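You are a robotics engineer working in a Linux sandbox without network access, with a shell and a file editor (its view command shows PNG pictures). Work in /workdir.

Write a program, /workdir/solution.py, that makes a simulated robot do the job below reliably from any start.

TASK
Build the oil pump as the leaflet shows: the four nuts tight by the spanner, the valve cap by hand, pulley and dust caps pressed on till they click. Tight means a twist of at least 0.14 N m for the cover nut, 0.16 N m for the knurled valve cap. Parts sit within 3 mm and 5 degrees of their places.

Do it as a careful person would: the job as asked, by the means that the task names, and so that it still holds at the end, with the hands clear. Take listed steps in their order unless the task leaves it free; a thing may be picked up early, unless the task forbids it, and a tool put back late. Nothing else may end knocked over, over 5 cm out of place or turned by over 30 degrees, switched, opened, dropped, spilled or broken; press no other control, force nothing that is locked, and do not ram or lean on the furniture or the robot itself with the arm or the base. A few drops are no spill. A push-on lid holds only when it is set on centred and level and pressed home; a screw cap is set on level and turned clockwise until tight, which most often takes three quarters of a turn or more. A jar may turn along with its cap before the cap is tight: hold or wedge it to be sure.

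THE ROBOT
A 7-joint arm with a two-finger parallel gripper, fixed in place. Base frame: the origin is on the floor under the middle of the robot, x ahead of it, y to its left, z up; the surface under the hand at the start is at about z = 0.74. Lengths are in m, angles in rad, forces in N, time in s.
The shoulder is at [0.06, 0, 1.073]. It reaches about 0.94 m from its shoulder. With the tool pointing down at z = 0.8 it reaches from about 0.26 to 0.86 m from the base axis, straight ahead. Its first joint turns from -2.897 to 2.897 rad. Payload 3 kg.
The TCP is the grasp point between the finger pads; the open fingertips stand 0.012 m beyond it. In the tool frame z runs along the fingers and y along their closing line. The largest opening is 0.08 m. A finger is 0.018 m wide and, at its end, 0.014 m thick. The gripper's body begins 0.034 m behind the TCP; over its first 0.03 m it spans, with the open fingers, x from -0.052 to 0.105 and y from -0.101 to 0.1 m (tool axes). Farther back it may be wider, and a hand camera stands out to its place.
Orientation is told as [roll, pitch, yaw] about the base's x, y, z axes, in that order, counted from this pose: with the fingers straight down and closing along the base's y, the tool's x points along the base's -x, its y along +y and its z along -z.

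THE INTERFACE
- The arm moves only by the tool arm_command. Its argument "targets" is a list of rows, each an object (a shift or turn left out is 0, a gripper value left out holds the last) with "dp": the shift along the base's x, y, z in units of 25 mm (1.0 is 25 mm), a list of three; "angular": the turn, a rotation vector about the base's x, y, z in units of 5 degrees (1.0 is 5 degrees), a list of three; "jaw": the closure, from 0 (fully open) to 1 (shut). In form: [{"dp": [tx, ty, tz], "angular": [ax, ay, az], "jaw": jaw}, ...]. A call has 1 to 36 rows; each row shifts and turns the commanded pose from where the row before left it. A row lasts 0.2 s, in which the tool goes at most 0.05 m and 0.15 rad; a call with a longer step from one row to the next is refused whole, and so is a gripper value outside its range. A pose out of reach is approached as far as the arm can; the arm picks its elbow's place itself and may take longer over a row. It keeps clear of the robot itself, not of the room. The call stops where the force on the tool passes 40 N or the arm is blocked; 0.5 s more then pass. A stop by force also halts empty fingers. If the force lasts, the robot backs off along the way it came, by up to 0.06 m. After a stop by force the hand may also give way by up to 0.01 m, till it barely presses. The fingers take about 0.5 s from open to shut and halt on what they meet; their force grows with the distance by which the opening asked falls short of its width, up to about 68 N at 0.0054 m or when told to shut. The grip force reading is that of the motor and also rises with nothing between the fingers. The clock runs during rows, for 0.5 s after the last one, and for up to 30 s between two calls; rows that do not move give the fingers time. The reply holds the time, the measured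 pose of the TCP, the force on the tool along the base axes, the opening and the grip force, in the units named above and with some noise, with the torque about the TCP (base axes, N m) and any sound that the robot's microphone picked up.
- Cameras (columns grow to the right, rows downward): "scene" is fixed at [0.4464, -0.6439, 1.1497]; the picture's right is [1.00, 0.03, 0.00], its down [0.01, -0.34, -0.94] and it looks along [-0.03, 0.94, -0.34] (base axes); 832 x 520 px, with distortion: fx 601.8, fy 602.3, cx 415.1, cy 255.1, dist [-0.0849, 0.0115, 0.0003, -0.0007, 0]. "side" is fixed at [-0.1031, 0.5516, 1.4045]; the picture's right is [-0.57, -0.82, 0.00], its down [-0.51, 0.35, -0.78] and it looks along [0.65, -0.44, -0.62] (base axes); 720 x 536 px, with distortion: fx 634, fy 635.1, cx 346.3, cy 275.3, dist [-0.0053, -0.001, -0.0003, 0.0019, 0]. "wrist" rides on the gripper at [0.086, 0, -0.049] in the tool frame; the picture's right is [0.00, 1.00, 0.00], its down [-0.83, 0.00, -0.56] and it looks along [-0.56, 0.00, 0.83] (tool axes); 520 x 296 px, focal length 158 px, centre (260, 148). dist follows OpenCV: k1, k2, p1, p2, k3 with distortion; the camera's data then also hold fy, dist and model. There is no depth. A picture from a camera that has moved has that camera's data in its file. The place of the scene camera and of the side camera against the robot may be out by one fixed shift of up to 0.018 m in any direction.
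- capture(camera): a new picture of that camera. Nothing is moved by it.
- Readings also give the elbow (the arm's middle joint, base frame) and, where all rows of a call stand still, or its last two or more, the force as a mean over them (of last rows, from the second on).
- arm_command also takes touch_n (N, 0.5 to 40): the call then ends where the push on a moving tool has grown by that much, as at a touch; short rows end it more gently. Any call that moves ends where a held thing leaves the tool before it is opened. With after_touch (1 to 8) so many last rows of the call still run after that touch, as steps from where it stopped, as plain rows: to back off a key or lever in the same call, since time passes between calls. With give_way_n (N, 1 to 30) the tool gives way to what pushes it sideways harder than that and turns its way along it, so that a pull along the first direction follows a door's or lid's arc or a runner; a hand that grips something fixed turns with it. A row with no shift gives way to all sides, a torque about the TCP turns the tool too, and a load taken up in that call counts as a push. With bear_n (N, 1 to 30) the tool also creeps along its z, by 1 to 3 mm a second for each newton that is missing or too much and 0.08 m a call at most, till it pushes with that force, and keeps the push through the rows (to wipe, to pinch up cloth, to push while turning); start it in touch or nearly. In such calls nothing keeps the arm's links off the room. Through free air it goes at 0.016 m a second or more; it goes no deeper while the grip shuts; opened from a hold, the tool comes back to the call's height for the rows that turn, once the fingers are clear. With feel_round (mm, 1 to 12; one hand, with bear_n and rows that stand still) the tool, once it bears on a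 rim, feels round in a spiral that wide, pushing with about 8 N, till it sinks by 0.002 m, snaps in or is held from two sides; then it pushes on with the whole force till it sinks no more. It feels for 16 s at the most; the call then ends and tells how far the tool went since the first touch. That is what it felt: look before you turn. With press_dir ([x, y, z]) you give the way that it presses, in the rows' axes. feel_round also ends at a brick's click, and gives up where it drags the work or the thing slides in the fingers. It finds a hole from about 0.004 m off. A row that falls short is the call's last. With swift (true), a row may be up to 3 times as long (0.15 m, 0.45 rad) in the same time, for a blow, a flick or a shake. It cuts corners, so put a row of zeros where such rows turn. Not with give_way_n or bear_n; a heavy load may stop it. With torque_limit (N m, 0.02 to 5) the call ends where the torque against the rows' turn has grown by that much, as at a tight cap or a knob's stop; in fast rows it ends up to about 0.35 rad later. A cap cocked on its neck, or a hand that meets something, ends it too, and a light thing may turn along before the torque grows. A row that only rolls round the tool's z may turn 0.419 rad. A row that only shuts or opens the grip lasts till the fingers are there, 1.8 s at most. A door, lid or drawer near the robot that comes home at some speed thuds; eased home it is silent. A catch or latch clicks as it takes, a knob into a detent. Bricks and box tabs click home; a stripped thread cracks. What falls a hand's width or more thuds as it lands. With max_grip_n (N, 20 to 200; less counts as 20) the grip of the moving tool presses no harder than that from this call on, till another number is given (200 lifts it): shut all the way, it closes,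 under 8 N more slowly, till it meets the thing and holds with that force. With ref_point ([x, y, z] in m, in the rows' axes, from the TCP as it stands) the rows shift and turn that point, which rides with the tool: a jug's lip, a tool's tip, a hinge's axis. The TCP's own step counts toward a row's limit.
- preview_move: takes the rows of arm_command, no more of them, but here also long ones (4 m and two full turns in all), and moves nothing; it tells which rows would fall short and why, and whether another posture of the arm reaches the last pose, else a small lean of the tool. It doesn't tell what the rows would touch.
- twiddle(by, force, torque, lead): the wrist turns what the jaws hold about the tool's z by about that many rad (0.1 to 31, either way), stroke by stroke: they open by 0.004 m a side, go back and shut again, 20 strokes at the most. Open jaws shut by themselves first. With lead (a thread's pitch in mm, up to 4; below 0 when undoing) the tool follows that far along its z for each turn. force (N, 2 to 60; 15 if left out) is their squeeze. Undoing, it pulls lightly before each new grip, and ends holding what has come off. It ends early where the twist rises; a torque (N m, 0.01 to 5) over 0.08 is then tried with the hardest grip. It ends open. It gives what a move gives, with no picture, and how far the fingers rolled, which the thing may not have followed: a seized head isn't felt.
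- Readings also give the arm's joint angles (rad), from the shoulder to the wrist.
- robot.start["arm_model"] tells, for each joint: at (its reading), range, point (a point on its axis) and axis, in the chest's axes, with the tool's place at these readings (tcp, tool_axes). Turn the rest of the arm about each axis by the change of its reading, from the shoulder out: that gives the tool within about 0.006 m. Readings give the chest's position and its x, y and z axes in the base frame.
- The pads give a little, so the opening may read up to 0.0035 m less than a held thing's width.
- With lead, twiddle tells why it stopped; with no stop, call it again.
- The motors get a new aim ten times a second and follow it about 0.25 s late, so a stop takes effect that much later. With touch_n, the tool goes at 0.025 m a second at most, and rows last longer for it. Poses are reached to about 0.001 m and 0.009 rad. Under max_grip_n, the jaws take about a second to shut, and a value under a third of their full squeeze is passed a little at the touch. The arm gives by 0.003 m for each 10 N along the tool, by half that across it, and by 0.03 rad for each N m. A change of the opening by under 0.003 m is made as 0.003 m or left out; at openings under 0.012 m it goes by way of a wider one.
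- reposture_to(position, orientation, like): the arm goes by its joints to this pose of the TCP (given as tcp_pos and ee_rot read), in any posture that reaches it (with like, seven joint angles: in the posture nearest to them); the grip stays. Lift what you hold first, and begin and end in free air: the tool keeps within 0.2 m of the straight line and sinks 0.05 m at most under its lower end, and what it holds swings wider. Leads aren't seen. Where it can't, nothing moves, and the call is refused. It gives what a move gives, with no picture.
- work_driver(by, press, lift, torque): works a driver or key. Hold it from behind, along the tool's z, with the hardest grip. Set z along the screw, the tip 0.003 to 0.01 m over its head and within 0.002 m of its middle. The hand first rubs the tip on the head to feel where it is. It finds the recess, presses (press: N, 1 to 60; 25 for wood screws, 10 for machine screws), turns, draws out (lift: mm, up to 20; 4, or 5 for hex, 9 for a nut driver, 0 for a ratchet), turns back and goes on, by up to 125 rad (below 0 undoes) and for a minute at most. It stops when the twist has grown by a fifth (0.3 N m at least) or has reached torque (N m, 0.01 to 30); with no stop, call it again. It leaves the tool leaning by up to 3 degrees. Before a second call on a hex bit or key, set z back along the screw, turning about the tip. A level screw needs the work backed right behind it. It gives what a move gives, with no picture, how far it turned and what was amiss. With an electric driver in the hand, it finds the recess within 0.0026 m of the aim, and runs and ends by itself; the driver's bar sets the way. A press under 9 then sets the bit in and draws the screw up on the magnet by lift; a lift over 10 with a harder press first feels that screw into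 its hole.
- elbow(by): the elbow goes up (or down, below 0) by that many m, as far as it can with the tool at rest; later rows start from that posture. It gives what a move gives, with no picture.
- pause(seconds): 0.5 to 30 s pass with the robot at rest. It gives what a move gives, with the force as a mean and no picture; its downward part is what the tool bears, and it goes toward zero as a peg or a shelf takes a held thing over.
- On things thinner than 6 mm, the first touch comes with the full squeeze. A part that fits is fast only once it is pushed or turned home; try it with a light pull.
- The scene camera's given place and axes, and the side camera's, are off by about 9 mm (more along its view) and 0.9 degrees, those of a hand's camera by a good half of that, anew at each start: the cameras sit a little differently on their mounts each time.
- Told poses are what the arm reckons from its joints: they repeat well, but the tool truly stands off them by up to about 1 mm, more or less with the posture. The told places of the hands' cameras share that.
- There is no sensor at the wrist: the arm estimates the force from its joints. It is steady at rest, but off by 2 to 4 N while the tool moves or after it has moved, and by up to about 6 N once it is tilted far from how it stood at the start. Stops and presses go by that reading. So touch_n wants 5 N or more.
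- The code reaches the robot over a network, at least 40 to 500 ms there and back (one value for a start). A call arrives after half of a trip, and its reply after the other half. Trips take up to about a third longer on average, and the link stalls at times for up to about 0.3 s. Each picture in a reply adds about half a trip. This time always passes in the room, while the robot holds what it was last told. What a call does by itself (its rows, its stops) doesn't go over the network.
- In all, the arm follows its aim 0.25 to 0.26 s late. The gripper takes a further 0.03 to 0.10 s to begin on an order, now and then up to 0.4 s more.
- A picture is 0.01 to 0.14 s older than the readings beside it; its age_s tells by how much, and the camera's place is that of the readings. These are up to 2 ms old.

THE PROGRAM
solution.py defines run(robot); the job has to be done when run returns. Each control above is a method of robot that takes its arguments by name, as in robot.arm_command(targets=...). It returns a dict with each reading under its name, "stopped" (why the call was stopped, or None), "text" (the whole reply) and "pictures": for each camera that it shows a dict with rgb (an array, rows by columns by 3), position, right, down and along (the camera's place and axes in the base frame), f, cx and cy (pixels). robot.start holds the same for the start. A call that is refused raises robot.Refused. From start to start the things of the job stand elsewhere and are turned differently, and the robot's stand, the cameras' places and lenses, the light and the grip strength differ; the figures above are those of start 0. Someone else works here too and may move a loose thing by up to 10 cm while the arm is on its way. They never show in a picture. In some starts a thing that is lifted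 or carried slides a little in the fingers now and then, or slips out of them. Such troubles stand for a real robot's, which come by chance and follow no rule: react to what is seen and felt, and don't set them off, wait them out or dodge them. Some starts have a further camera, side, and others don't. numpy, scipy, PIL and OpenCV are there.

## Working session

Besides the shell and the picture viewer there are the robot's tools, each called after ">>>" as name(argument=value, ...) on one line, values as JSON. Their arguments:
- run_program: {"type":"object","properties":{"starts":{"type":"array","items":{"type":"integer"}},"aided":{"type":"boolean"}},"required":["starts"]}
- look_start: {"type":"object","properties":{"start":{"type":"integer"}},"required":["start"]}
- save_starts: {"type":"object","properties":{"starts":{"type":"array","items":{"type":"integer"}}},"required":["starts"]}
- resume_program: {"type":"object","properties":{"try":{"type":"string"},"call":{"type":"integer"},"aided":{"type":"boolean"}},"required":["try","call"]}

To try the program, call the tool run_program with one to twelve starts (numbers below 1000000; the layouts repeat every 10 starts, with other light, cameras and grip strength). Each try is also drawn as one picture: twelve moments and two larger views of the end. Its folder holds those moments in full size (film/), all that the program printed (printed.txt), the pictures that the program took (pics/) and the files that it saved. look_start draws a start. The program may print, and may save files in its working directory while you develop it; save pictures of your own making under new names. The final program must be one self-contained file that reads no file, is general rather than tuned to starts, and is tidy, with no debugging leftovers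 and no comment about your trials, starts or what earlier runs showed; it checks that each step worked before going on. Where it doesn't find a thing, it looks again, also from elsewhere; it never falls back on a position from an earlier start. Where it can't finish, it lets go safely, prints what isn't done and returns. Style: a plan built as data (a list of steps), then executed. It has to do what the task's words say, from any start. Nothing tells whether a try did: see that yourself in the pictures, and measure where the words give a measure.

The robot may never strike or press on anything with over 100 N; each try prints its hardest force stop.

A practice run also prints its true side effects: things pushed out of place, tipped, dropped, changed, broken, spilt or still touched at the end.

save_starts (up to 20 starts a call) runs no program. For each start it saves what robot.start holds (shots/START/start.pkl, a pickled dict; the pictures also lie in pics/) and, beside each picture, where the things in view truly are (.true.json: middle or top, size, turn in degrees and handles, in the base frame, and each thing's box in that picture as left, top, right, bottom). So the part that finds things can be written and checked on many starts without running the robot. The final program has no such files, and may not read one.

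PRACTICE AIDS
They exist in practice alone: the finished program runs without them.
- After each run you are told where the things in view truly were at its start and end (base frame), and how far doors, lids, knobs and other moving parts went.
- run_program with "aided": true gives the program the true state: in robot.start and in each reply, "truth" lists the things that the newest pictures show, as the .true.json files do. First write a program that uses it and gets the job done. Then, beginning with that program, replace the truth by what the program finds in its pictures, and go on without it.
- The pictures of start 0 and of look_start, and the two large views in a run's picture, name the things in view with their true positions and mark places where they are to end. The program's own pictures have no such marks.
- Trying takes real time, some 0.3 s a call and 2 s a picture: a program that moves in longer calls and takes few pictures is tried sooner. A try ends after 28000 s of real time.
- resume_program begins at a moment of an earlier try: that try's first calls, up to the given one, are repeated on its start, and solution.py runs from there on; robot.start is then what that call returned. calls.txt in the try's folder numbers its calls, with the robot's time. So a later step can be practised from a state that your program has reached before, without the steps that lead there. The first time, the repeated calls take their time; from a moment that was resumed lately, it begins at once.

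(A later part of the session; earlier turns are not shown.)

```bash
cd /workdir && cat src/e_bench.py src/f_grips.py
```

```text
# ---------------------------------------------------------------- what is where

HAND_BODY = np.vstack([
    grid(span(-18, 18, 6), span(-101, 101, 6), [34]),
    grid([-24, 24], span(-101, 101, 8), [55]), grid([-31, 31], span(-101, 101, 12), [90]),
    grid(span(26, 52, 7), span(-30, 30, 7), [46, 100]), grid(span(-107, -64, 7), span(-24, 24, 7), [36, 70]),
    ring(50, 130)[:, :3], ring(60, 250)[:, :3]])


def hand_points(width):
    """Points on the outside of the hand, with the fingers that far apart."""
    levels = [(-12, 0, 14.5), (-6, 0, 14.5), (0, 0, 14.5), (5.5, 0, 15.5), (11, 10, 19.5), (16, 13, 23), (21, 11, 26),
              (28, 11, 26)]
    return np.vstack([HAND_BODY] + [grid(span(-9, 9, 4.5), side * (width / 2 + span(inner, outer, 5)), [z])
                                    for z, inner, outer in levels for side in (-1, 1)])


def nearest_views(views, thing, count, others=()):
    seeing = [view for view in sorted(views, key=lambda view: apart(view.camera, thing.pose))[:3 * count]
              if view.sees(thing.middle[None], others)[0]]
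    return seeing[:count] or views[:1]


def leeway(thing, up=0.0):
    """How far a thing may have shifted and turned on what it rests on."""
    return (2, 2, 2, 0.15, 0.15, 0.15) if thing.askew else (2, 2, up, 0, 0, 0.1 if thing.shape.period else 0)


def refit(views, thing, others, up=0.0, spins=1):
    """Fits a thing anew, also as turned by parts of a tooth or corner, and sets it upright if it barely leans."""
    guesses = [Thing(thing.shape, thing.pose @ frame(yaw=k * thing.shape.period / spins))
               for k in range(spins if 0 < thing.shape.period < 2 else 1)]
    seen = best_fit(views, guesses, leeway(thing, up), others)
    thing.pose, thing.score = seen.pose, seen.score
    if tilt_of(thing.pose) * max(thing.shape.radius, thing.shape.height / 2) < 1.2:
        thing.pose = frame(*thing.middle - [0, 0, thing.shape.height / 2], yaw_of(thing.pose))
    return thing


class Bench:
    """The pump, the furniture round it, the parts that lie about and the parts that are built in."""

    def __init__(self, pump):
        self.pump = pump
        self.fixed, self.loose, self.built = [pump], [], []
        self.shunned = []           # poses of the hand in which a grasp has failed

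    def besides(self, *things):
        return [other for other in self.fixed + self.loose + self.built if other not in things]

    def snapshot(self):
        return [Thing(thing.shape, thing.pose.copy()) for thing in self.loose + self.built]

    def on_pump(self, x=0.0, y=0.0, z=0.0, degrees=0.0):
        return self.pump.pose @ frame(x, y, z, rad(degrees))

    def room(self, poses, points, *ignored):
        """For each pose, the least gap between the points that it carries and the things."""
        carried = np.array([carry(pose, points) for pose in poses], np.float32)
        return gaps(carried, self.besides(*ignored)).min(1)

    def floor(self, pose):
        """The height of whatever fixed or built-in thing is under a place."""
        heights = BENCH + np.arange(0.5, 110)
        things = [thing for thing in self.fixed + self.built if thing.shape is not LEAFLET]
        solid = gaps(np.c_[np.tile(pose[:2, 3], (len(heights), 1)), heights], things) < 0
        return np.ceil(heights[solid].max()) if solid.any() else BENCH

    def effort(self, poses, points, *ignored):
        """For each pose of the hand, how tight and awkward it is."""
        effort = np.array([strain(pose) for pose in poses])
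        for failed in self.shunned:
            effort += 4 * (np.abs((np.array(poses) - failed)[:, :3] * [20, 20, 20, 1]).max((1, 2)) < 7)
        possible = np.flatnonzero(effort < np.inf)
        for first in range(0, len(possible), 200):
            part = possible[first:first + 200]
            room = self.room([poses[k] for k in part], points, *ignored)
            effort[part] += np.where(room > 0.3, 6 / np.maximum(room, 0.3), np.inf)
        return effort

    def easiest(self, poses, tolls, points, *ignored):
        """The least sum of effort and toll among the poses, and the number of that pose."""
        bounds = np.array([strain(pose) for pose in poses]) + tolls
        order, totals = np.argsort(bounds), np.full(len(poses), np.inf)
        for first in range(0, len(poses), 100):
            part = order[first:first + 100]
            if bounds[part[0]] < totals.min():
                totals[part] = self.effort([poses[k] for k in part], points, *ignored) + np.take(tolls, part)
        return totals.min(), totals.argmin()

    def free_spots(self, thing):
        """Places on the bare bench with room all round, each with a toll for being tight or far."""
        spots = carry(self.pump.pose, grid(span(-150, 210, 24), span(-175, 160, 24), [0]))
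        gap = np.min([other.gap(spots + [0, 0, max(other.pose[2, 3] - BENCH, 0) + 1]) for other in self.besides(thing)], 0)
        gap -= min(thing.shape.radius, 30)
        tolls = np.maximum(38 - gap, 0) / 5 + np.linalg.norm(spots - thing.pose[:3, 3], axis=1) / 100
        return [(toll, frame(*spot)) for toll, spot in zip(tolls[gap > 12], spots[gap > 12])]

    def find_furniture(self, views):
        chart = Map(views, self.on_pump(15), 410, 260, 3.0, margin=220)
        poses = [frame(z=BENCH, yaw=rad(degrees)) for degrees in range(-25, 26)]
        for shape in (WIDE_BOARD, NARROW_BOARD, LEAFLET):
            thing = fit(views, chart.search(shape, poses, 1)[0], (5, 5, 0, 0, 0, 0.05))
            if thing.score < 0.4:
                raise Trouble(f'the {shape.name} is not to be seen')
            if shape is LEAFLET:
                thing.pose = thing.pose @ turned(x=-LEAFLET_LEAN)
            self.fixed.append(thing)

    def stand(self, thing):
        """Sets an upright thing at the height of what is under it, if it is near that height."""
        floor = self.floor(thing.pose)
        heights = [floor, floor + thing.shape.perch] if floor == BENCH + BOARD_TOP else [floor]
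        height = min(heights, key=lambda z: abs(z - thing.pose[2, 3]))
        thing.askew = tilt_of(thing.pose) > 0.001 or abs(height - thing.pose[2, 3]) > 4.5
        if not thing.askew:
            thing.pose = at_height(thing.pose, height)

    def doubtful(self, views, things):
        """Those of the things that the views ought to show in their places, but do not."""
        found = []
        for thing in things:
            others = self.besides(thing)
            showing = [view for view in views if view.shows(thing, others)]
            if showing and judge(showing, thing, others) < 0.4:
                found.append(thing)
        return found

    def overlaps(self, thing):
        core = (carry(thing.pose, thing.shape.rims) * 2 + thing.middle) / 3
        return gaps(np.vstack([core, thing.middle]), [self.pump] + self.loose + self.built).min() < -0.5

    def guesses(self, views, shapes, askew):
        """Likely poses of the shapes within sight of the views, best first: upright, or else lying anyhow."""
        x, y, half_x, half_y = AREA
        patches = [(self.on_pump(x + a * half_x / 4, y + b * half_y / 2), half_x / 4, half_y / 2, (0, PLATE_TOP, BOARD_TOP))
                   for a in (-3, -1, 1, 3) for b in (-1, 1)] + [(self.on_pump(15, -10), 100, 70, PUMP_LEVELS)] * askew
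        found = []
        for *patch, heights in patches:
            if min(apart(view.camera, patch[0]) for view in views) > 200:
                continue
            charts = {step: Map(views, *patch, step, 55 * step) for step in (1, 2, 3)}
            for shape in shapes:
                tilts = (0, 10, 22, 36, 52) if shape.flat else (0, 25, 50, 70, 90, 110)[:6 - shape.even]
                for tilt in tilts if askew else [0]:
                    chart = charts[1 + shape.flat + (tilt > 0 and (shape.flat or shape.height > 45))]
                    for height in {*heights, BOARD_TOP + shape.perch}:
                        found += chart.search(shape, stances(shape, BENCH + height, chart.step, rad(tilt)), 6)
        return sorted((thing for thing in found if thing.score > 0.02), key=lambda thing: -thing.score)

    def take_stock(self, views, wanted):
        """Adds those of the wanted parts that plainly stand upright."""
        wanted, found = list(wanted), []
        for thing in self.guesses(views, dict.fromkeys(wanted), False):
            if thing.score > 0.1 and sum(other.shape is thing.shape for other in found) < 3 * wanted.count(thing.shape) + 5:
                self.stand(thing)
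                if not thing.askew and not self.overlaps(thing):
                    found.append(refit(nearest_views(views, thing, 5, [self.pump]), thing, self.besides()))
        for thing in sorted(found, key=lambda thing: -thing.score - 0.1 * np.log(thing.shape.radius)):
            if thing.shape in wanted and thing.score > 0.75 and not self.overlaps(thing):
                wanted.remove(thing.shape)
                self.stand(thing)
                self.loose.append(thing)

    def candidates(self, views, shape):
        """The places where the views have changed and show something like a missing part, best first."""
        ranks, others = {}, self.besides()
        for thing in self.guesses(views, [shape], True):
            self.stand(thing)
            if len(ranks) < 40 and not self.overlaps(thing):
                near = nearest_views(views, thing, 5, [self.pump])
                new = novelty(near, refit(near, thing, others), others)
                ranks[thing] = evidence(near, thing, others) * new ** 2 * (new > 0.4 and not self.overlaps(thing))
        found = []
        for thing in sorted(ranks, key=ranks.get, reverse=True):
            if ranks[thing] and thing.score > 0.15 and all(apart(thing.pose, other.pose) > shape.radius for other in found):
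                thing.askew = True
                found.append(thing)
        return found[:3]

    def reorient(self, views, thing):
        """Fits a small thing that may lie any way up; poses in which it rests level are favoured."""
        shape, others, middle, ranks = thing.shape, self.besides(thing), frame(*thing.middle), {}
        floor, reaches = self.floor(middle), (5, 4, 3, 2, 1.5)
        for tilt in range(0, 91 if shape.even else 181, 30):
            ways = 1 + round(12 * np.sin(rad(tilt)) * max(1, shape.height / 30))
            for way, spin in product(np.arange(ways) * 2 * np.pi / ways, {0, shape.period / 2}):
                turn = frame(yaw=way) @ turned(y=rad(tilt)) @ frame(yaw=spin)
                free = middle @ turn @ frame(z=-shape.height / 2)
                level = frame(*middle[:2, 3], floor) @ shape.resting(turn)
                on_floor = abs(level[2, 3] - free[2, 3]) < 7
                options = [(free, (2, 2, 2, 0.2, 0.2, 0.2), 1.0),
                           (level, (2, 2, 0, 0, 0, 0.2), 1.35) if on_floor else (free, (2, 2, 2, 0, 0, 0.2), 1.15)]
                for pose, spread, favour in options[:1 if tilt % 90 else 2]:
                    guess = fit(views, Thing(shape, pose), spread, others, reaches)
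                    ranks[guess] = favour * evidence(views, guess, others)
        best = max(ranks, key=ranks.get)
        thing.pose, thing.score = best.pose, best.score
# ---------------------------------------------------------------- how things are held

ANY_TURN, ACROSS = range(0, 360, 15), range(0, 360, 180)


@dataclass(frozen=True)
class Grip:
    lows: tuple                 # how far over the thing's foot the fingertips may end
    top: float                  # where its sides end
    width: float
    force: float = 60.0
    turns: range = ANY_TURN     # the turns of the hand against the thing that give a sound hold, in degrees
    spare: float = 6.0          # how much wider the fingers open
    shifts: tuple = (0,)        # how far from its middle it may be held

    @property
    def opening(self):
        return self.width + self.spare

    def sound(self):
        """Grasps fit for building, each with a toll. A grasp is the hand's pose in the thing's frame."""
        return [(1.25 * k + abs(shift) / 12, frame(shift, 0, low + 12 * np.cos(tilt) + 9 * abs(np.sin(tilt))) @ turned(y=tilt))
                for tilt in rad([0, 12, -12, 22, -22, 30, -30]) for k, low in enumerate(self.lows) for shift in self.shifts]

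    def rough(self):
        """Grasps that will do for a short way: near the top, slanted, with the pads' edges."""
        return [((x / 4.5) ** 2 + max(self.top / 2, 6) / depth + abs(shift) / 12,
                 frame(shift, 0, max(self.top - depth / 2, min(depth, self.top) / 2 + 0.6)) @ turned(y=tilt)
                 @ frame(x, 0, 12 - min(depth, self.top) / 2))
                for tilt in rad(np.arange(-80, 81, 10)) for depth in (5, 8, 14) for x in (0, -3.5, 3.5, -6.5, 6.5)
                for shift in self.shifts]


PLATE = dict(turns=ACROSS, spare=10, shifts=(0, -15, 15))
GRIPS = {
    BUSH: Grip((10, 12.5), 18, 18), DOWEL: Grip((27, 29.5), 42, 8),
    LONG_GEAR: Grip((60, 62.5), 78, 12, 200), SHORT_GEAR: Grip((35, 37.5), 46, 12, 200),
    CHAMBER: Grip((4, 6.5), 20, 58, 200, **PLATE), GASKET: Grip((-1, 0.6), 2, 58, 20, **PLATE),
    COVER: Grip((2, 4.5), 12, 58, 200, **PLATE), NUT: Grip((2.4, 4.9), 11, 13, 40, range(30, 390, 60), 7),
    PISTON: Grip((9,), 16, 12, 40), SPRING: Grip((15, 17.5), 23, 12, 20), VALVE_CAP: Grip((3, 5.5), 17, 26.8, 200),
    SEAL: Grip((4,), 10, 22, 30), PULLEY: Grip((2.5, 5), 16, 44, 200, spare=8), DUST_CAP: Grip((2.5, 5), 14.5, 18, 30),
    SPANNER: Grip((-2, 0.6), 6, 13.6, 200, range(1), 10)}


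def stance(shape, grasp):
    """How a thing so held can be stood on a level top: upright, or leaning too little to fall over."""
    points, axis = hand_points(GRIPS[shape].opening), np.cross(grasp[:3, 2], [0, 0, 1]) / np.sin(tilt_of(grasp) + 1e-9)
    for lean in [0] if shape.flat else span(0, 0.6 * np.arctan(2 * shape.solids[0][4] / shape.height), 0.07):
        pose = shape.resting(turned(*lean * axis))
        lack = max(0.35 - carry(pose @ grasp, points)[:, 2].min(), 0)
        if tilt_of(pose @ grasp) < rad(65) and lack <= 5 * shape.flat:
            return frame(z=lack) @ pose
    return None


def rough_grasp(bench, thing):
    """The best grasp by which a thing in a corner or on its side can be stood up, which may swap its ends."""
    shape, grip, options = thing.shape, GRIPS[thing.shape], []
    points, ends = hand_points(grip.opening), [thing.pose]
    if shape.even and tilt_of(thing.pose) > 0.9:
        ends.append(thing.pose @ frame(z=shape.height) @ turned(y=np.pi))
    for toll, grasp in grip.rough():
        stood = stance(shape, grasp)
        if stood is None or shape.gap(carry(grasp, points)).min() < 1:
            continue
        toll += 8 * tilt_of(stood) + max(tilt_of(stood @ grasp) - rad(50), 0) / rad(4)
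        for pose in ends:
            turns = ACROSS if shape.flat else np.arange(0, 360, 7.5)
            if tilt_of(pose) > 0.5 and not shape.flat:
                turns = np.degrees(np.arctan2(pose[2, 1], pose[2, 0])) + np.array([0, 180, 15, -15, 165, 195])
            options += [(toll + min(abs(wrap(a - np.array(grip.turns), 360)).min() / 20, 2) ** 2,
                         pose, frame(yaw=rad(a)) @ grasp) for a in turns]
    total, best = bench.easiest([pose @ grasp for _, pose, grasp in options], [toll for toll, _, _ in options], points, thing)
    if total > 24:
        return None
    _, thing.pose, grasp = options[best]
    return grasp


def any_grasp(bench, thing, topple):
    """The best grasp, with its opening, that just gets hold of a thing and lets the hand pitch on by an angle."""
    shape, options, skin = thing.shape, {}, carry(thing.pose, thing.shape.skin)
    spots = [(0, 0, z) for z in {2.5, shape.height - 2.5, min(shape.height / 2, 23)}]
    turns = [frame(yaw=yaw) for yaw in rad(np.arange(0, 360, 10))]
    if shape.flat:
        spots = [(k * shape.radius, 0, shape.height / 2 + z) for k in (0, -0.3, 0.3, -0.6, 0.6) for z in (0, 4, -4)]
        x, y, z = thing.pose[:3, 1]
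        turns = [frame(yaw=np.arctan2(-x, y)) @ turned(x=k * np.arcsin(z)) @ frame(yaw=yaw)
                 for k in (0, 0.25, 0.5, 0.75, 1) for yaw in (0, np.pi)]
    pads = [(x, depth) for x in (0, -3.5, 3.5, -6.5, 6.5) for depth in (2.5, 5)]
    for spot, turn, tilt, (x, depth) in product(carry(thing.pose, spots), turns, span(rad(-55), rad(55) - topple, rad(10)), pads):
        hand = frame(*spot) @ turn @ turned(y=tilt) @ frame(x, 0, 12 - depth)
        points = carry(inverse(hand), skin)
        _, across, heights = points[(abs(points[:, 0]) < 10) & (points[:, 2] > (-40 if shape.flat else -13))].T
        pinched = across[(heights > -10.5) & (heights < 6)]
        if len(pinched) and np.ptp(across) < min(np.ptp(pinched) + 6, 1.25 * np.ptp(pinched), 72):
            slant = np.arcsin(min(abs(hand[:3, 1] @ thing.pose[:3, 2]), 1))
            toll = ((x / 4.5) ** 2 + 3 / depth + 4 * np.sin(2 * slant) ** 2 + np.ptp(across) / 20
                    + np.linalg.norm(spot - thing.middle) / max(shape.radius / 3, 5))
            hand = hand @ frame(0, (across.min() + across.max()) / 2)
            options.setdefault(2 * np.ceil(np.ptp(across) / 2) + (8 if shape.flat else 4), []).append((hand, toll))
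    choices = [(*bench.easiest(*zip(*group), hand_points(opening), thing), opening) for opening, group in options.items()]
    total, best, opening = min(choices, default=(np.inf, 0, 0))
    return (inverse(thing.pose) @ options[opening][best][0], opening) if total < 22 else None


def drag_way(bench, thing):
    """An opening, a pose that puts a fingertip on top of a thing, and a level shift that draws it toward the open."""
    others, skin = bench.besides(thing), carry(thing.pose, thing.shape.skin) + [0, 0, 1]
    spots = thinned(thing.paint()[0][1], 4) if thing.shape.flat else [np.r_[thing.middle[:2], thing.top - 1]]
    tips = [(frame(*spot, yaw) @ turned(y=tilt) @ frame(np.sign(tilt) * (x - 9), 0, 12), x / 2)
            for spot, yaw, tilt, x in product(spots, rad(ANY_TURN), rad(np.arange(-50, 51, 10)), (0, 4))]
    shifts, touching = [30 * frame(yaw=yaw)[:3, 0] for yaw in rad(ANY_TURN)], min(gaps(skin, others).min(), 0) - 1
    for shift in sorted(shifts, key=lambda shift: -gaps(thing.middle + shift + [[0, 0, 12]], others, 60)[0]):
        if min(gaps(skin + k * shift, others).min() for k in span(0, 1, 0.1)) < touching:
            continue
        for opening, sides in ((2, (0, -11, 11)), (80, (-43, 43, -51, 51))):
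            hands, tolls = zip(*[(tip @ frame(0, side), toll) for tip, toll in tips for side in sides])
            points = hand_points(opening)
            effort = bench.effort(hands, points, thing) + tolls
            for k in np.argsort(effort)[:min(np.isfinite(effort).sum(), 60)]:
                if bench.effort([frame(*part * shift) @ hands[k] for part in span(0, 1, 0.2)], points, thing).max() < np.inf:
                    return opening, hands[k], shift
    raise Trouble(f'there is no room to take the {thing.shape.name}')


def sound_grasp(bench, thing, step, goal):
    """The grasp that suits both ends of a step best and the thing's pose at the far end, or None."""
    grip, least, best = GRIPS[thing.shape], 14.0, None
    points = hand_points(grip.opening)
    for toll, grasp in grip.sound() if tilt_of(thing.pose) < 0.1 else ():
        if toll + 2 * (tilt_of(grasp) / rad(24)) ** 2 + 1.2 > least:
            continue
        picks = bench.effort([thing.pose @ frame(yaw=rad(a)) @ grasp for a in grip.turns], points, thing)
        places = bench.effort([goal @ frame(yaw=rad(b)) @ grasp for b in ANY_TURN], points, thing)
        places = np.max([np.roll(places, k) for k in range(step.twist // 15 + 1)], axis=0)
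        for a, pick in zip(grip.turns, picks):
            for b, place in zip(ANY_TURN, places):
                if (b - a) % step.period == 0 and pick < 6.5 and toll + pick + place < least:
                    least, best = toll + pick + place, (frame(yaw=rad(a)) @ grasp, goal @ frame(yaw=rad(b - a)))
    return best


@dataclass(frozen=True)
class Step:
    name: str
    action: callable
    shape: Shape = None
    place: tuple = (0, 0)
    seat: float = 0.0           # the height of the part's foot when it is home,
    entry: float = 0.0          # where it first meets the pump,
    release: float = 0.0        # and where the fingers let it go
    period: int = 15            # the turn in degrees after which it fits again
    twist: int = 0              # how far it is turned before the fingers first open
```

```bash
cd /workdir && cat src/g_hand.py
```

```text
# ---------------------------------------------------------------- looking, taking and letting go

SURE, LIKELY = 0.55, 0.3        # how well a thing has to match: at once, or when nothing matches better


class Worker:
    """Finds things and handles them."""

    def __init__(self, robot, plan):
        self.robot, self.arm, self.eye = robot, Arm(robot), Eye()
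        self.plan = plan
        self.bench = None
        self.held, self.hold = None, None   # the thing in the hand and its pose in the hand's frame
        self.opening = 0.0                  # how wide the fingers were before they took it
        self.bench_views, self.pump_views = [], []      # kept to see later what has changed

    def look(self):
        picture = self.robot.capture(camera='wrist')['pictures']['wrist']
        return View(self.eye, picture, self.arm.pose, self.arm.width, self.bench.snapshot() if self.bench else [])

    def outline(self, width):
        """Points on the hand and on what it holds."""
        return np.vstack([hand_points(width)] + ([carry(self.hold, self.held.shape.rims)] if self.held else []))

    def free_heights(self, poses, width):
        """For each pose, the least height from its own up at which the hand and its load are well clear."""
        heights, points = np.array([pose[2, 3] for pose in poses]), self.outline(width)
        tight = np.arange(len(poses) if self.bench else 0)
        while len(tight) and heights[tight].max() < BENCH + 350:
            tight = tight[self.bench.room([at_height(poses[k], heights[k] - 10) for k in tight], points) < 8]
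            heights[tight] += 6
        return heights

    def clear_of_things(self, pose):
        return at_height(pose, self.free_heights([pose], self.arm.width)[0])

    def move(self, goal, width=None):
        """Goes to a pose over whatever is in the way; a load is carried gently, and no higher than it has to be."""
        arm = self.arm
        if width is not None:
            arm.go(self.clear_of_things(arm.aim))
        path, ends = [arm.aim] + between(arm.aim, goal, 20, 0.12), [arm.aim[2, 3], goal[2, 3]]
        heights = self.free_heights([at_height(pose, min(ends)) for pose in path], width or arm.width)
        heights[[0, -1]] = np.maximum(heights[[0, -1]], ends)
        if self.held:
            heights = maximum_filter1d(heights, 3)
            heights = np.minimum(np.maximum.accumulate(heights), np.maximum.accumulate(heights[::-1])[::-1])
            path = [at_height(pose, height) for pose, height in zip(path, heights)]
        else:
            path = [at_height(pose, heights.max()) for pose in (arm.aim, goal)]
        up, down = path[0][2, 3] > ends[0] + 1, path[-1][2, 3] > ends[1] + 1
        if not arm.go(*path[:1] * 2 * int(up), *path[1:-1], *path[-1:] * 2 * int(down), goal,
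                      width=width, step=25 if self.held else 45, rest=1):
            raise Trouble(f'the arm was stopped on its way: {arm.stopped}')

    def look_from(self, pose):
        self.move(self.clear_of_things(within_reach(pose)))
        return self.look()

    def look_at(self, place, height, back, aside=0.0):
        """A view of a place from a height over the bench, with the camera on the robot's side."""
        return self.look_from(frame(*place[:2, 3], height, bearing(place)) @ frame(back, aside))

    def spot_pump(self, view, centre, half, step):
        pump = Map([view], centre, half, half, step).search(PUMP, stances(PUMP, BENCH, step), 1)[0]
        return fit([view], pump, (10, 10, 10, 0, 0, 0.1))

    def find_pump(self):
        """Looks round from high up till the pump shows, then from close by to be sure."""
        for radius in (390, 520):
            for degrees in (20, 55, -15, 90, -50, -85):
                view = self.look_from(frame(*SHOULDER[:2], BENCH + 320, rad(degrees)) @ frame(radius))
                pump = self.spot_pump(view, view.hand @ frame(70), 300, 3.0)
                if pump.score > 0.4:
                    view = self.look_from(at_height(pump.pose, BENCH + 135) @ frame(0, 20, 0, np.pi / 2))
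                    pump = self.spot_pump(view, pump.pose, 40, 1.5)
                    if pump.score > 0.47:
                        return Thing(PUMP, at_height(pump.pose, BENCH))
        raise Trouble('the pump is not to be seen')

    def calibrate(self, pump):
        """Finds where the camera sits on the hand, by looking at the pump from several sides."""
        views = []
        for degrees in (90, 65, 20, 115, 170, 220, 265):
            pose = pump.pose @ frame(0, 0, 125, rad(degrees)) @ frame(25)
            if abs(wrist(pose)) < rad(160):
                views.append(self.look_from(pose))
                fit(views, pump, (5, 5, 0, 0, 0, 0.05), reaches=(8, 6, 4, 3, 2) if len(views) == 1 else (4, 3, 2),
                    mount_leeway=(6, 6, 6, 0.01, 0.01, 0.01))
        balance(views, pump)
        return views

    def survey(self, pump):
        """Views that cover the bench."""
        x, y, half_x, half_y = AREA
        columns = span(70 - half_x, half_x - 70, 140)
        return [self.look_from(pump.pose @ frame(x + a, y + b, 130, np.pi / 2))
                for k, b in enumerate(span(half_y - 40, 100 - half_y, 100)) for a in columns[::(-1) ** k]]

    def watch_pump(self):
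        """Renews the views of the pump, as long as no part is astray."""
        if not self.missing():
            self.pump_views = [self.look_from(self.bench.on_pump(x, y + 86, 137, 90))
                               for x, y in ((-60, 45), (70, 45), (70, -60), (-60, -60))]

    def look_round(self, step):
        """Finds the pump, the furniture and the parts."""
        self.bench = None
        pump = self.find_pump()
        close = self.calibrate(pump)
        views = self.survey(pump)
        fit(close + nearest_views(views, pump, 4), pump, (5, 5, 0, 0, 0, 0.05), reaches=(4, 3, 2, 1.5, 1.5),
            mount_leeway=(6, 6, 6, 0.02, 0.02, 0.02))
        if pump.score < 0.6:
            raise Trouble('the camera could not be set on the pump')
        bench = Bench(pump)
        bench.find_furniture(views)
        self.bench = bench
        self.take_stock(views, close)

    def take_stock(self, views, more=()):
        """Finds the missing parts in a survey by their looks alone, and keeps its views."""
        self.bench.take_stock([*views, *more], self.missing())
        self.seek([*views, *more], LIKELY)
        self.bench_views = views
        for view in views:
            view.things = self.bench.snapshot()

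    def missing(self):
        """The parts whose places are not known."""
        parts = [step.shape for step in self.plan if step.shape]
        for thing in self.bench.loose + self.bench.built + [self.held] * bool(self.held):
            parts.remove(thing.shape)
        return parts

    def seek(self, views, least):
        """Takes a close look wherever the views may show a missing part, and accepts the best match if it will do."""
        for shape in self.missing():
            seen = []
            for thing in self.bench.candidates(views, shape):
                self.inspect(thing)
                if thing.score > least:
                    seen.append(thing)
                if thing.score > SURE:
                    break
            self.bench.loose += sorted(seen, key=lambda thing: thing.score)[-1:]

    def search(self, place=None):
        """Looks for what has changed round a place, or all over the bench; tells whether every part is found."""
        earlier = self.pump_views + self.bench_views
        if place is not None:
            nearest = sorted(earlier, key=lambda view: apart(view.hand @ frame(-50), place))[:9]
            earlier = [view for view in earlier if view in nearest]
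        views = [self.look_from(view.hand).compare(view) for view in earlier]
        for thing in self.bench.doubtful(views, self.bench.loose):
            self.confirm(thing)
        self.seek(views, LIKELY if place is None else SURE)
        return not self.missing()

    def inspect(self, thing):
        """Fits a thing to fresh close views and returns them."""
        height, place = thing.top + max(45, 2 * thing.shape.radius - 50), frame(*thing.middle)
        spots = [(50, 45), (50, -45), (70, 0)] if thing.askew else [(70, 0)]
        views = [self.look_at(place, height, *spot) for spot in spots]
        if thing.askew and not thing.shape.flat:
            self.bench.reorient(views, thing)
            if thing.score < SURE:
                self.bench.reorient(views, thing)
        else:
            refit(views, thing, self.bench.besides(thing), spins=4)
        self.bench.stand(thing)
        return views

    def confirm(self, thing):
        """Fresh views of a loose thing; none if it has left its place, and then it counts as missing."""
        least = np.clip(0.7 * thing.score, LIKELY, SURE - 0.1 * thing.askew)
        views = self.inspect(thing)
        if thing.score > least:
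            return views
        self.bench.loose.remove(thing)
        return []

    def visit(self, thing):
        """Fresh views of a loose thing; none, after a search for it, if it has left its place."""
        views = self.confirm(thing)
        if not views:
            print(f'the {thing.shape.name} has left its place')
            self.search(thing.pose) or self.search()
        return views

    def unchanged(self, view, *ignored):
        """Whether the loose things in a view are still in their places; any doubt is looked into."""
        things = [thing for thing in self.bench.loose if thing not in ignored]
        return all(self.visit(thing) for thing in self.bench.doubtful([view], things))

    def find(self, shape):
        """A loose thing of that kind and fresh views of it."""
        for _ in range(4):
            if not any(thing.shape is shape for thing in self.bench.loose):
                self.take_stock(self.survey(self.bench.pump))
            things = [thing for thing in self.bench.loose if thing.shape is shape]
            if not things:
                break
            thing = min(things, key=lambda thing: apart(thing.pose, self.bench.pump.pose))
            self.arm.straighten()
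            views = self.visit(thing)
            if views and self.unchanged(views[-1], thing):
                return thing, views
        raise Trouble(f'no {shape.name} is to be seen')

    def take(self, thing, views, grasp, opening=None):
        """Takes a thing up, after a last look from just above it. With an opening given, any hold will do."""
        arm, grip = self.arm, GRIPS[thing.shape]
        self.opening = opening or grip.opening
        least, most = (5, opening) if opening else (grip.width - 3.2, grip.width + 2.2)
        over = frame(z=self.depth(thing, thing.pose @ grasp) + 4)
        hover = frame(z=14) @ over @ thing.pose @ grasp
        self.bench.shunned.append(thing.pose @ grasp)
        self.move(hover, self.opening)
        last = self.look()
        if not self.unchanged(last):
            raise Trouble('things have been moved')
        if arm.pose is not last.hand:
            self.move(hover)
        refit(views + [last], thing, self.bench.besides(thing))
        goal = thing.pose @ grasp
        arm.settle(over @ goal, 0.5)
        arm.go(frame(z=-2 * (thing.shape is GASKET)) @ goal, step=4, touch_n=7, rest=1)
        if arm.height > goal[2, 3] + 1.5:
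            raise Trouble(f'the fingers met something on their way to the {thing.shape.name}')
        hold = inverse(grasp)
        hold[[0, 2], 3] = (inverse(arm.pose) @ thing.pose)[[0, 2], 3]
        arm.go(width=0, max_grip_n=grip.force, rest=1, loaded=True)
        if not least < arm.width < most:
            arm.go(width=self.opening)
            raise Trouble(f'the fingers did not close well on the {thing.shape.name}')
        self.bench.shunned.clear()
        self.bench.loose.remove(thing)
        self.held, self.hold, arm.least_width = thing, hold, least - 0.3
        arm.rise(16, loaded=True)

    @staticmethod
    def depth(thing, hand):
        """How far the fingertips reach down past the thing's top."""
        return max(thing.top - carry(hand, [(-9, 0, -12), (9, 0, -12)])[:, 2].min(), 0)

    def set_down(self, goal):
        """Leaves the held thing at a pose."""
        self.move(frame(z=12) @ goal @ inverse(self.hold))
        self.check_hold()
        self.arm.go(frame(z=0.3) @ goal @ inverse(self.hold), step=2, touch_n=6, rest=1)
        thing = self.let_go()
        self.bench.loose.append(thing)
        return thing

    def put_down(self, stood=None):
        """Leaves the held thing on a free spot of the bench: upright, or as given but turned to be taken again."""
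        thing, grasp = self.held, inverse(self.hold)
        thing.pose = self.arm.pose @ self.hold
        stood = stance(thing.shape, grasp) if stood is None else stood
        stood = thing.shape.resting(self.hold) if stood is None else stood
        lying = tilt_of(stood) > 1
        tolls, goals = zip(*[(toll, spot @ frame(yaw=rad(a)) @ stood) for toll, spot in self.bench.free_spots(thing) for a in ANY_TURN])
        tolls = np.add(tolls, [abs(wrist(goal @ grasp) - wrist(self.arm.pose)) / 4 for goal in goals])
        if lying or thing.shape is SPANNER:
            again = [frame(*carry(goal, [0, 0, thing.shape.height])[:2], BENCH + 9, np.arctan2(*goal[1::-1, 2]) + np.pi)
                     @ turned(y=rad(-25)) @ frame(9, 0, 10) if lying else goal @ frame(z=14) for goal in goals]
            tolls += np.minimum(self.bench.effort(again, hand_points(self.opening)), 20)
        points = np.vstack([hand_points(self.opening), carry(self.hold, thing.shape.rims)])
        total, best = self.bench.easiest([frame(z=2) @ goal @ grasp for goal in goals], tolls, points)
        if total == np.inf:
            raise Trouble(f'there is no room to put the {thing.shape.name} down')
        self.set_down(goals[best])
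        thing.askew = lying
        thing.pose = goals[best] if lying else frame(*thing.pose[:2, 3], BENCH, yaw_of(thing.pose))

    def set_free(self, thing, views):
        """Moves a thing that is hemmed in or lies askew to where it can be taken properly. One on its head is laid down."""
        topple = rad(75) * (tilt_of(thing.pose) > rad(125))
        grasp = None if topple else rough_grasp(self.bench, thing)
        if grasp is not None:
            self.take(thing, views, grasp)
            return self.put_down()
        choice = any_grasp(self.bench, thing, topple) or topple and any_grasp(self.bench, thing, topple := 0)
        if not choice:
            return self.drag(thing)
        self.take(thing, views, *choice)
        hand = frame(*-self.arm.pose[:3, 3]) @ self.arm.pose @ turned(y=topple)
        lies = thing.shape.resting(hand @ frame(*-self.hold[:3, 3]) @ self.hold)
        lack = 0.35 - carry(lies @ inverse(self.hold), hand_points(self.opening))[:, 2].min()
        return self.put_down(frame(z=max(lack, 0.7)) @ lies)

    def drag(self, thing):
        """Draws a thing that cannot be grasped out of its corner, with a fingertip pressed lightly on its top."""
        arm, (opening, hand, shift) = self.arm, drag_way(self.bench, thing)
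        self.move(frame(z=12) @ hand, opening)
        arm.settle(frame(z=5) @ hand, 0.5)
        arm.go(frame(z=-4) @ hand, step=1.5, touch_n=6)
        arm.go(frame(*shift) @ arm.aim, step=2, bear_n=6, press_dir=[0, 0, -1])
        arm.rise(20)
        self.bench.shunned.append(hand)
        thing.pose, thing.askew = frame(*shift) @ thing.pose, True

    def check_hold(self):
        """Looks at how a plate or the spanner sits in the fingers, and takes note if it has slid."""
        view, shape = self.look(), self.held.shape
        guesses = [Thing(shape, view.hand @ frame(x, 0, z) @ turned(y=pitch) @ self.hold)
                   for x in range(-8, 9, 2) for z in (0, -3) for pitch in rad(np.arange(-10, 11, 2))]
        seen = best_fit([view], guesses, (2, 0.3, 2, 0.01, 0.05, 0.01), axes=view.hand)
        slide = np.linalg.norm(seen.middle - Thing(shape, view.hand @ self.hold).middle)
        if seen.score > 0.6 and (shape is SPANNER or shape.flat and slide > 1.8):
            self.hold = inverse(view.hand) @ seen.pose
        return seen

    def release(self):
        """Notes that the hand no longer holds its thing, and where that was."""
        thing, self.held, self.arm.least_width = self.held, None, -np.inf
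        thing.pose = self.arm.pose @ self.hold
        return thing

    def let_go(self):
        """Opens the fingers where they are and lifts them clear."""
        thing = self.release()
        self.arm.go(width=self.opening, rest=1)
        self.arm.rise(self.depth(thing, self.arm.pose) + 8)
        return thing
```

```bash
cd /workdir && cat src/h_job.py src/i_plan.py
```

```text
# ---------------------------------------------------------------- building

NUT_PITCH, CAP_PITCH = 1.25, 1.5
NUT_TORQUE, CAP_TORQUE = 0.7, 0.5   # N m as the arm reads them, its own friction included
JAW_HEIGHT = 80.0


def jaw_path(lead=0.0):
    """Poses of the open jaw against a nut: one tip lands just past a corner, then the jaw swings on."""
    tip = [frame(x, y, 0, rad(degrees)) @ frame(-10.4, -6.75) for x, y, degrees in (
        (-12, 8.2, -14), (lead - 2.8, 8.2, -14), (lead - 2.8, 5.5, -14), (lead - 2.8, 5.5, -1), (0.5, 5.8, -1))]
    return tip + [frame(-1)]


class Builder(Worker):
    """Carries out the steps of the plan. Each can be begun again after a trouble."""

    def __init__(self, robot, plan):
        super().__init__(robot, plan)
        self.astray = None          # a part that has left the fingers and has not been seen since
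        self.spanner_rest = None

    def built_at(self, step, shape):
        place = self.bench.on_pump(*step.place)
        return next((thing for thing in self.bench.built if thing.shape is shape and apart(thing.pose, place) < 5), None)

    def goal_of(self, step):
        """Where a part is let go; the second gear is turned so that its teeth fall between the first's."""
        goal = self.bench.on_pump(*step.place, step.release)
        if step.shape is SHORT_GEAR:
            mate = next(thing for thing in self.bench.built if thing.shape is LONG_GEAR)
            goal = goal @ frame(yaw=rad(15) - yaw_of(inverse(goal) @ mate.pose))
        return goal

    def hemmed_in(self):
        """The loose parts that will be out of the hand's reach once the pump has grown."""
        later, found = Bench(self.bench.pump), []
        later.fixed = self.bench.fixed
        for step in self.plan:
            if step.seat:
                found += [thing for thing in self.bench.loose if thing.shape is step.shape and thing not in found
                          and apart(thing.pose, later.pump.pose) < 130
                          and not sound_grasp(later, thing, step, later.on_pump(*step.place, step.release))]
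                later.built.append(Thing(step.shape, later.on_pump(*step.place, step.seat)))
        return found

    def clear_pump(self, step):
        for _ in range(8):
            things = self.hemmed_in()
            if not things:
                return
            self.watch_pump()
            views = self.visit(things[0])
            if views:
                self.set_free(things[0], views)

    def fetch(self, step, goal):
        """Takes up the step's part by a grasp that suits a goal; returns the goal as it is to be turned."""
        self.watch_pump()
        for _ in range(6):
            thing, views = self.find(step.shape)
            choice = sound_grasp(self.bench, thing, step, goal)
            if choice:
                self.take(thing, views, choice[0])
                return choice[1]
            self.set_free(thing, views)
        raise Trouble(f'there is no good hold on the {step.shape.name}')

    def bring(self, step):
        """Fetches the step's part and holds it just over its place; returns the hand's pose for letting go."""
        goal, over = self.fetch(step, self.goal_of(step)), frame(z=step.entry - step.release + 4)
        self.move(frame(z=8) @ over @ goal @ inverse(self.hold))
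        self.check_hold()
        self.arm.settle(over @ goal @ inverse(self.hold))
        return goal @ inverse(self.hold)

    def lower(self, goal, slack=1.5, step=2.5):
        """Lowers the hand to a goal, feeling round for the hole wherever the part catches."""
        arm, depth = self.arm, goal[2, 3]
        for _ in range(5):
            if arm.go(goal, step=step, touch_n=6, loaded=True) or arm.height < depth + slack:
                return True
            caught = arm.height
            arm.bear(8, rest=3, feel_round=2)
            if arm.height < depth + slack or arm.height > caught - 1:
                break
            goal = at_height(arm.aim, depth)
        return arm.height < depth + slack

    def mesh(self, goal):
        """Turns a gear that sits on the other's teeth to and fro till it drops."""
        for degrees in (5, -10, 15, -20, 25, -30):
            self.arm.go(frame(z=1) @ self.arm.aim, frame(z=1) @ self.arm.aim @ frame(yaw=rad(degrees)), loaded=True)
            if self.arm.go(at_height(self.arm.aim, goal[2, 3]), step=2.5, touch_n=6, loaded=True):
                break
            if self.arm.height < goal[2, 3] + 1.5:
                break
        return self.arm.height < goal[2, 3] + 1.5

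    def seated(self, step, thing):
        """Looks twice at a step's place. Tells whether the part is in its seat, or else fits it where it has stuck."""
        seat, others = self.bench.on_pump(*step.place, step.seat), self.bench.besides(thing)
        height = max(seat[2, 3] + thing.shape.height, BENCH + step.entry) + 40
        views = [self.look_at(seat, height, back) for back in (86, 25)]
        thing.pose, thing.askew = frame(*seat[:3, 3], yaw_of(thing.pose)), False
        refit(views, thing, others, up=2, spins=4)
        if thing.score > 0.45 and apart(thing.pose, seat) < 2.5 and thing.pose[2, 3] < seat[2, 3] + 3:
            thing.pose[:3, 3] = seat[:3, 3]
            return True
        thing.askew = True
        guesses = [Thing(thing.shape, frame(*seat[:2, 3], BENCH + z, yaw_of(thing.pose))) for z in span(step.seat, step.entry, 2)]
        seen = best_fit(views, guesses, leeway(thing), others)
        thing.pose, thing.score = seen.pose, seen.score
        return False

    def leave_in_place(self, step):
        self.astray = self.let_go()
        if not self.seated(step, self.astray):
            raise Trouble(f'the {step.shape.name} is not in its place')
        self.bench.built.append(self.astray)
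        self.astray = None

    def set_in(self, step):
        if self.built_at(step, step.shape):
            return
        goal = self.bring(step)
        if not self.lower(goal) and not (step.shape is SHORT_GEAR and self.mesh(goal)):
            raise Trouble(f'the {step.shape.name} does not go in')
        self.leave_in_place(step)

    def press_seal(self, step):
        """Presses the seal down with a fingertip on either side of the shaft."""
        arm, seal, opening = self.arm, self.built_at(step, SEAL), 15
        poses = [self.bench.on_pump(*step.place, step.release + SEAL.height + 12, degrees) for degrees in ANY_TURN]
        home = min(poses, key=lambda pose: abs(wrist(pose) - wrist(arm.pose)) + strain(pose))
        self.move(frame(z=25) @ home, opening)
        arm.settle(frame(z=21) @ home, 0.5)
        arm.go(frame(z=-2) @ home, step=2.5, touch_n=6)
        arm.bear(12)
        proud = arm.height - home[2, 3]
        arm.rise(30)
        if proud > 1:
            raise Trouble('the seal does not go home')
        seal.pose = at_height(seal.pose, BENCH + step.release)

    def press_on(self, step):
        if self.built_at(step, step.shape):
            return
        goal = self.bring(step)
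        self.lower(goal, slack=step.entry - step.release - 3, step=1.5)
        for force in (10, 15, 20, 25, 30):
            if not self.clicked():
                self.arm.bear(force)
        if not self.clicked():
            raise Trouble(f'the {step.shape.name} did not click')
        self.leave_in_place(step)

    def clicked(self):
        return any('snap' in sound or 'click' in sound for sound in self.arm.sounds)

    def start_thread(self, step, pitch):
        """Sets a part on its thread, gives it a first short turn and tries it with a light pull."""
        arm, goal, angle = self.arm, self.bring(step), rad(step.twist)
        drop = pitch * angle / (2 * np.pi)
        for feel in (0, 2, 3):
            arm.go(frame(z=-3) @ goal, step=1.2, touch_n=6, loaded=True)
            if feel or arm.height > goal[2, 3] + 2.5:
                arm.bear(8, rest=3, feel_round=feel or 2)
            axis = frame(*(arm.pose @ self.hold)[:3, 3])
            arm.go(axis @ frame(z=-drop, yaw=-angle) @ inverse(axis) @ arm.pose, loaded=True)
            on = arm.pose
            if not arm.go(frame(z=6) @ on, step=1, touch_n=6, loaded=True) and arm.height < on[2, 3] + 2:
                arm.go(on, loaded=True)
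                thing = self.let_go()
                thing.pose = frame(*self.bench.on_pump(*step.place, step.release - drop)[:3, 3], yaw_of(thing.pose))
                self.bench.built.append(thing)
                return thing
            arm.settle(frame(z=step.entry - step.release + 4) @ goal)
        raise Trouble(f'the {step.shape.name} does not take the thread')

    def window(self, axis, thing):
        """The widest range of turns, from high to low, in which the open hand has room on an upright axis."""
        middle = bearing(axis) + np.pi / 4
        yaws = middle + rad(np.arange(150, -151, -3))
        free = self.bench.room([frame(*axis[:3, 3], yaw) for yaw in yaws], hand_points(GRIPS[thing.shape].opening), thing) > 1.8
        ends = np.flatnonzero(np.diff(np.r_[0, free, 0])).reshape(-1, 2)
        if not len(ends):
            raise Trouble('the fingers have no room to turn')
        first, last = max(ends, key=lambda run: min(run[1] - run[0], 80) - abs(run.mean() - 50) / 100)
        return yaws[first], yaws[last - 1]

    def wind(self, thing, heights, depth, pitch, period, force, **options):
        """Turns a part clockwise stroke by stroke down to a depth; tells whether it was stopped before."""
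        arm, grip = self.arm, GRIPS[thing.shape]
        axes = [frame(*thing.pose[:2, 3], BENCH + height) for height in heights]
        windows = [(*self.window(frame(z=-pitch / 2) @ axis, thing), axis) for axis in axes]
        high, low, axis = max(windows, key=lambda window: (window[0] - window[1]) // rad(70))
        yaw, lead = yaw_of(thing.pose) + np.pi / 2, pitch / (2 * np.pi)
        for stroke in range(60):
            start = high - (high - yaw) % period
            sweep = np.clip((thing.pose[2, 3] - BENCH - depth) / lead, 0, min(start - low, np.pi))
            pose = frame(*axis[:3, 3], start)
            if stroke == 0:
                self.move(frame(z=22) @ pose, grip.opening)
                arm.settle(frame(z=10) @ pose, 0.5)
                arm.go(pose, step=4, touch_n=7)
            else:
                arm.go(pose, width=grip.opening, turn=0.4)
            if arm.stopped:
                raise Trouble(f'the fingers met something at the {thing.shape.name}')
            arm.go(width=0, max_grip_n=force, loaded=True)
            if arm.width < grip.width - 3.2:
                self.bench.built.remove(thing)
                self.astray = thing
                raise Trouble(f'the {thing.shape.name} is not on its thread')
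            arm.go(pose @ frame(z=-lead * sweep, yaw=-sweep), loaded=True, **options)
            yaw = yaw_of(arm.pose) if arm.stopped else start - sweep
            thing.pose = frame(*thing.pose[:3, 3] - [0, 0, lead * ((start - yaw + 0.1) % (2 * np.pi) - 0.1)], yaw - np.pi / 2)
            if arm.stopped or thing.pose[2, 3] < BENCH + depth + 0.005:
                break
        stopped = arm.stopped
        arm.go(width=grip.opening, rest=1)
        arm.rise(20)
        return bool(stopped)

    def run_down(self, step):
        """Runs a nut down its stud by hand, short of the cover."""
        nut = self.built_at(step, NUT) or self.start_thread(step, NUT_PITCH)
        self.wind(nut, (89.5, 93.8), step.seat, NUT_PITCH, rad(60), 20, turn=0.4)
        if not self.seated(step, nut):
            raise Trouble('the nut has not gone down')

    def screw_cap(self, step):
        """Turns the valve cap by hand till it is tight."""
        cap = self.built_at(step, VALVE_CAP) or self.start_thread(step, CAP_PITCH)
        tight = self.wind(cap, (63.0,), step.seat - CAP_PITCH, CAP_PITCH, 1e-6, 200, turn=0.12, torque_limit=CAP_TORQUE)
        if not tight or cap.pose[2, 3] > BENCH + step.seat + CAP_PITCH / 4 or not self.seated(step, cap):
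            raise Trouble('the valve cap did not come tight')

    def take_spanner(self, step=None):
        if self.spanner_rest is None:
            self.spanner_rest = self.find(SPANNER)[0].pose.copy()
        if not self.held:
            self.fetch(Step('take the spanner', None, SPANNER, period=360), self.spanner_rest)

    def with_jaw(self, jaw):
        """The hand's pose that puts the spanner's open jaw at a pose."""
        return jaw @ inverse(JAW) @ inverse(self.hold)

    def sight_nut(self, nut):
        """Looks past the spanner at how a nut is turned."""
        view = self.look_at(nut.pose, nut.pose[2, 3] + 55, 75, 35)
        guesses = [Thing(NUT, nut.pose @ frame(yaw=rad(degrees))) for degrees in range(0, 60, 10)]
        seen = best_fit([view], guesses, (0.5, 0.5, 0.5, 0, 0, 0.2), self.bench.besides(nut))
        if seen.score > 0.5:
            nut.pose = frame(*nut.pose[:3, 3], yaw_of(seen.pose))
        return seen

    def choose_corner(self, nut):
        """The corner of a nut from which the spanner can go on and turn farthest, and how far."""
        points, best = self.outline(self.arm.width), (0, None, 0)
        x, y, _ = carry(inverse(self.hold @ JAW), points).T
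        points = points[(x < 9) | (np.hypot(x, y) > 15)]
        sweeps = rad(np.arange(0, 271, 6))
        for k in range(6):
            corner = frame(*nut.pose[:2, 3], BENCH + JAW_HEIGHT, yaw_of(nut.pose) + rad(30 + 60 * k))
            on = self.bench.effort([self.with_jaw(corner @ pose) for pose in jaw_path()], points, nut)
            round_ = [self.bench.effort([self.with_jaw(corner @ frame(yaw=-sweep) @ frame(back)) for sweep in sweeps], points, nut)
                      for back in (-1, -16)]
            free = np.cumprod(np.maximum(*round_) < 4).sum()
            if on.max() < 4 and free > best[0]:
                best = free, corner, sweeps[free - 1]
        if best[0] < 6:
            raise Trouble('the spanner has no room at the nut')
        return best[1:]

    def twist_on(self, nut):
        """The torque with which a nut holds against the clockwise turn."""
        lever = (self.arm.pose[:3, 3] - nut.pose[:3, 3]) / 1000
        return self.arm.torque[2] + np.cross(lever, self.arm.force)[2]

    def fit_spanner(self, nut, lead):
        """Slides the open jaw onto a nut; returns where it sits and how far it can turn."""
        self.sight_nut(nut)
        corner, room = self.choose_corner(nut)
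        first, *path = [corner @ pose for pose in jaw_path(lead)]
        self.move(frame(z=20) @ self.with_jaw(first))
        self.check_hold()
        if abs(self.hold[0, 3]) > 16 or tilt_of(self.hold) > rad(15):
            raise Trouble('the spanner has slid too far in the fingers')
        self.arm.settle(self.with_jaw(first), 0.8)
        for jaw in path:
            self.arm.go(self.with_jaw(jaw), step=2.5, turn=0.04, rest=2, loaded=True)
            if np.linalg.norm(self.arm.force) > 9:
                self.arm.go(self.with_jaw(first), step=3, loaded=True)
                self.arm.rise(20)
                return corner, 0
        return corner, room

    def tighten(self, step):
        arm, nut = self.arm, self.built_at(step, NUT)
        leads = [0.0, 0.5, -0.5]
        self.take_spanner()
        for _ in range(14):
            corner, room = self.fit_spanner(nut, leads[0])
            if not room:
                leads.append(leads.pop(0))
                continue
            twists = [0.0, 0.0]
            for sweep in np.arange(rad(6), room + 0.01, rad(6)):
                arm.go(self.with_jaw(corner @ frame(yaw=-sweep) @ frame(-1)), turn=0.06, rest=2, loaded=True)
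                twists.append(self.twist_on(nut))
                if np.mean(twists[-3:]) > NUT_TORQUE:
                    break
            eased = corner @ frame(yaw=rad(5) - sweep)
            nut.pose = frame(*nut.pose[:3, 3], yaw_of(eased) - rad(30))
            arm.go(self.with_jaw(eased @ frame(-1)), turn=0.05, loaded=True)
            arm.go(self.with_jaw(eased @ frame(-16)), step=3)
            arm.rise(20)
            if np.mean(twists[-3:]) > NUT_TORQUE:
                return
        raise Trouble('the nut does not come tight')

    def return_spanner(self, step=None):
        self.take_spanner()
        spanner = self.set_down(self.spanner_rest)
        spanner.pose, spanner.askew = self.spanner_rest.copy(), False
        if not self.visit(spanner):
            raise Trouble('the spanner is not in its place')

    def recover(self, step):
        """Gets the hand empty and clear after a trouble, and looks for what it has lost."""
        if self.held and self.arm.width < self.arm.least_width:
            self.astray = self.release()
        if 'out of reach' in self.arm.stopped:
            self.arm.straighten()
        if self.held:
            self.return_spanner() if self.held.shape is SPANNER else self.put_down()
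            return
        self.arm.rise(25)
        thing, self.astray = self.astray, None
        if thing and not self.account_for(thing, step):
            self.search()

    def account_for(self, thing, step):
        """Looks for a part near where it left the fingers, also in its seat; tells whether every part is found."""
        bench, seat = self.bench, self.bench.on_pump(*step.place)
        self.search(thing.pose)
        there = [found for found in bench.loose if found.shape is thing.shape and apart(found.pose, seat) < 4]
        if step.seat and thing.shape is step.shape and (there or thing.shape in self.missing() and apart(thing.pose, seat) < 25):
            thing = there[0] if there else thing
            home = self.seated(step, thing) and (step.action is Builder.set_in or self.clicked())
            bench.loose = [other for other in bench.loose if other is not thing]
            thing.askew = not home
            if home or there or thing.score > 0.7:
                (bench.built if home else bench.loose).append(thing)
        return not self.missing()

    def stand_clear(self):
        """Leaves whatever is in the hand on the bench and lifts the hand away."""
        for _ in range(2):
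            try:
                if self.held and self.arm.width >= self.arm.least_width:
                    self.return_spanner() if self.held.shape is SPANNER else self.put_down()
            except (Trouble, self.robot.Refused) as trouble:
                print(trouble)
        self.arm.least_width = -np.inf
        self.arm.go(at_height(self.arm.aim, BENCH + 220), within_reach(at_height(self.arm.aim, BENCH + 220)))


# ---------------------------------------------------------------- the plan

PLAN = [
    Step('look round', Builder.look_round),
    Step('move parts out of the corners of the pump', Builder.clear_pump),
    *[Step('set in a bush', Builder.set_in, BUSH, (x, 0), 22, 40, 31) for x in (-15, 15)],
    *[Step('set in a dowel', Builder.set_in, DOWEL, (x, 0), 28, 40, 28) for x in (-42, 42)],
    Step('set on the chamber', Builder.set_in, CHAMBER, (0, 0), 40, 83, 40, period=180),
    Step('set in the long gear', Builder.set_in, LONG_GEAR, (-15, 0), 27, 62, 27),
    Step('set in the short gear', Builder.set_in, SHORT_GEAR, (15, 0), 27, 62, 27, period=30),
    Step('lay on the gasket', Builder.set_in, GASKET, (0, 0), 60, 105, 64.5, period=180),
    Step('set on the cover', Builder.set_in, COVER, (0, 0), 62, 105, 62, period=360),
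    *[Step('run down a nut', Builder.run_down, NUT, stud, 74.3, 83, 81.2, twist=45) for stud in STUDS],
    Step('take the spanner', Builder.take_spanner, SPANNER),
    *[Step('tighten a nut', Builder.tighten, place=stud) for stud in STUDS],
    Step('put the spanner back', Builder.return_spanner),
    Step('set in the piston', Builder.set_in, PISTON, VALVE, 20, 53, 45.5),
    Step('set in the spring', Builder.set_in, SPRING, VALVE, 36, 53, 40),
    Step('screw on the valve cap', Builder.screw_cap, VALVE_CAP, VALVE, 46, 59, 50.5, twist=45),
    Step('set in the shaft seal', Builder.set_in, SEAL, (-15, 0), 79, 105, 80),
    Step('press the seal home', Builder.press_seal, place=(-15, 0), release=78),
    Step('press on the pulley', Builder.press_on, PULLEY, (-15, 0), 90, 105, 90),
    *[Step('press on a dust cap', Builder.press_on, DUST_CAP, port, 29, 38, 29) for port in PORTS],
]
TRIES = 8


def carry_out(builder, step):
    """Tries a step till it is done, and tells whether it is."""
    builder.arm.sounds.clear()
    for attempt in range(TRIES):
        try:
            if attempt:
                builder.recover(step)
            step.action(builder, step)
            return True
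        except (Trouble, builder.robot.Refused) as trouble:
            print(f'{step.name}: {trouble}')
    return False


def run(robot):
    builder = Builder(robot, PLAN)
    for number, step in enumerate(PLAN):
        if not carry_out(builder, step):
            print('not done:', ', '.join(step.name for step in PLAN[number:]))
            break
    else:
        print('the pump is built')
    builder.stand_clear()
```

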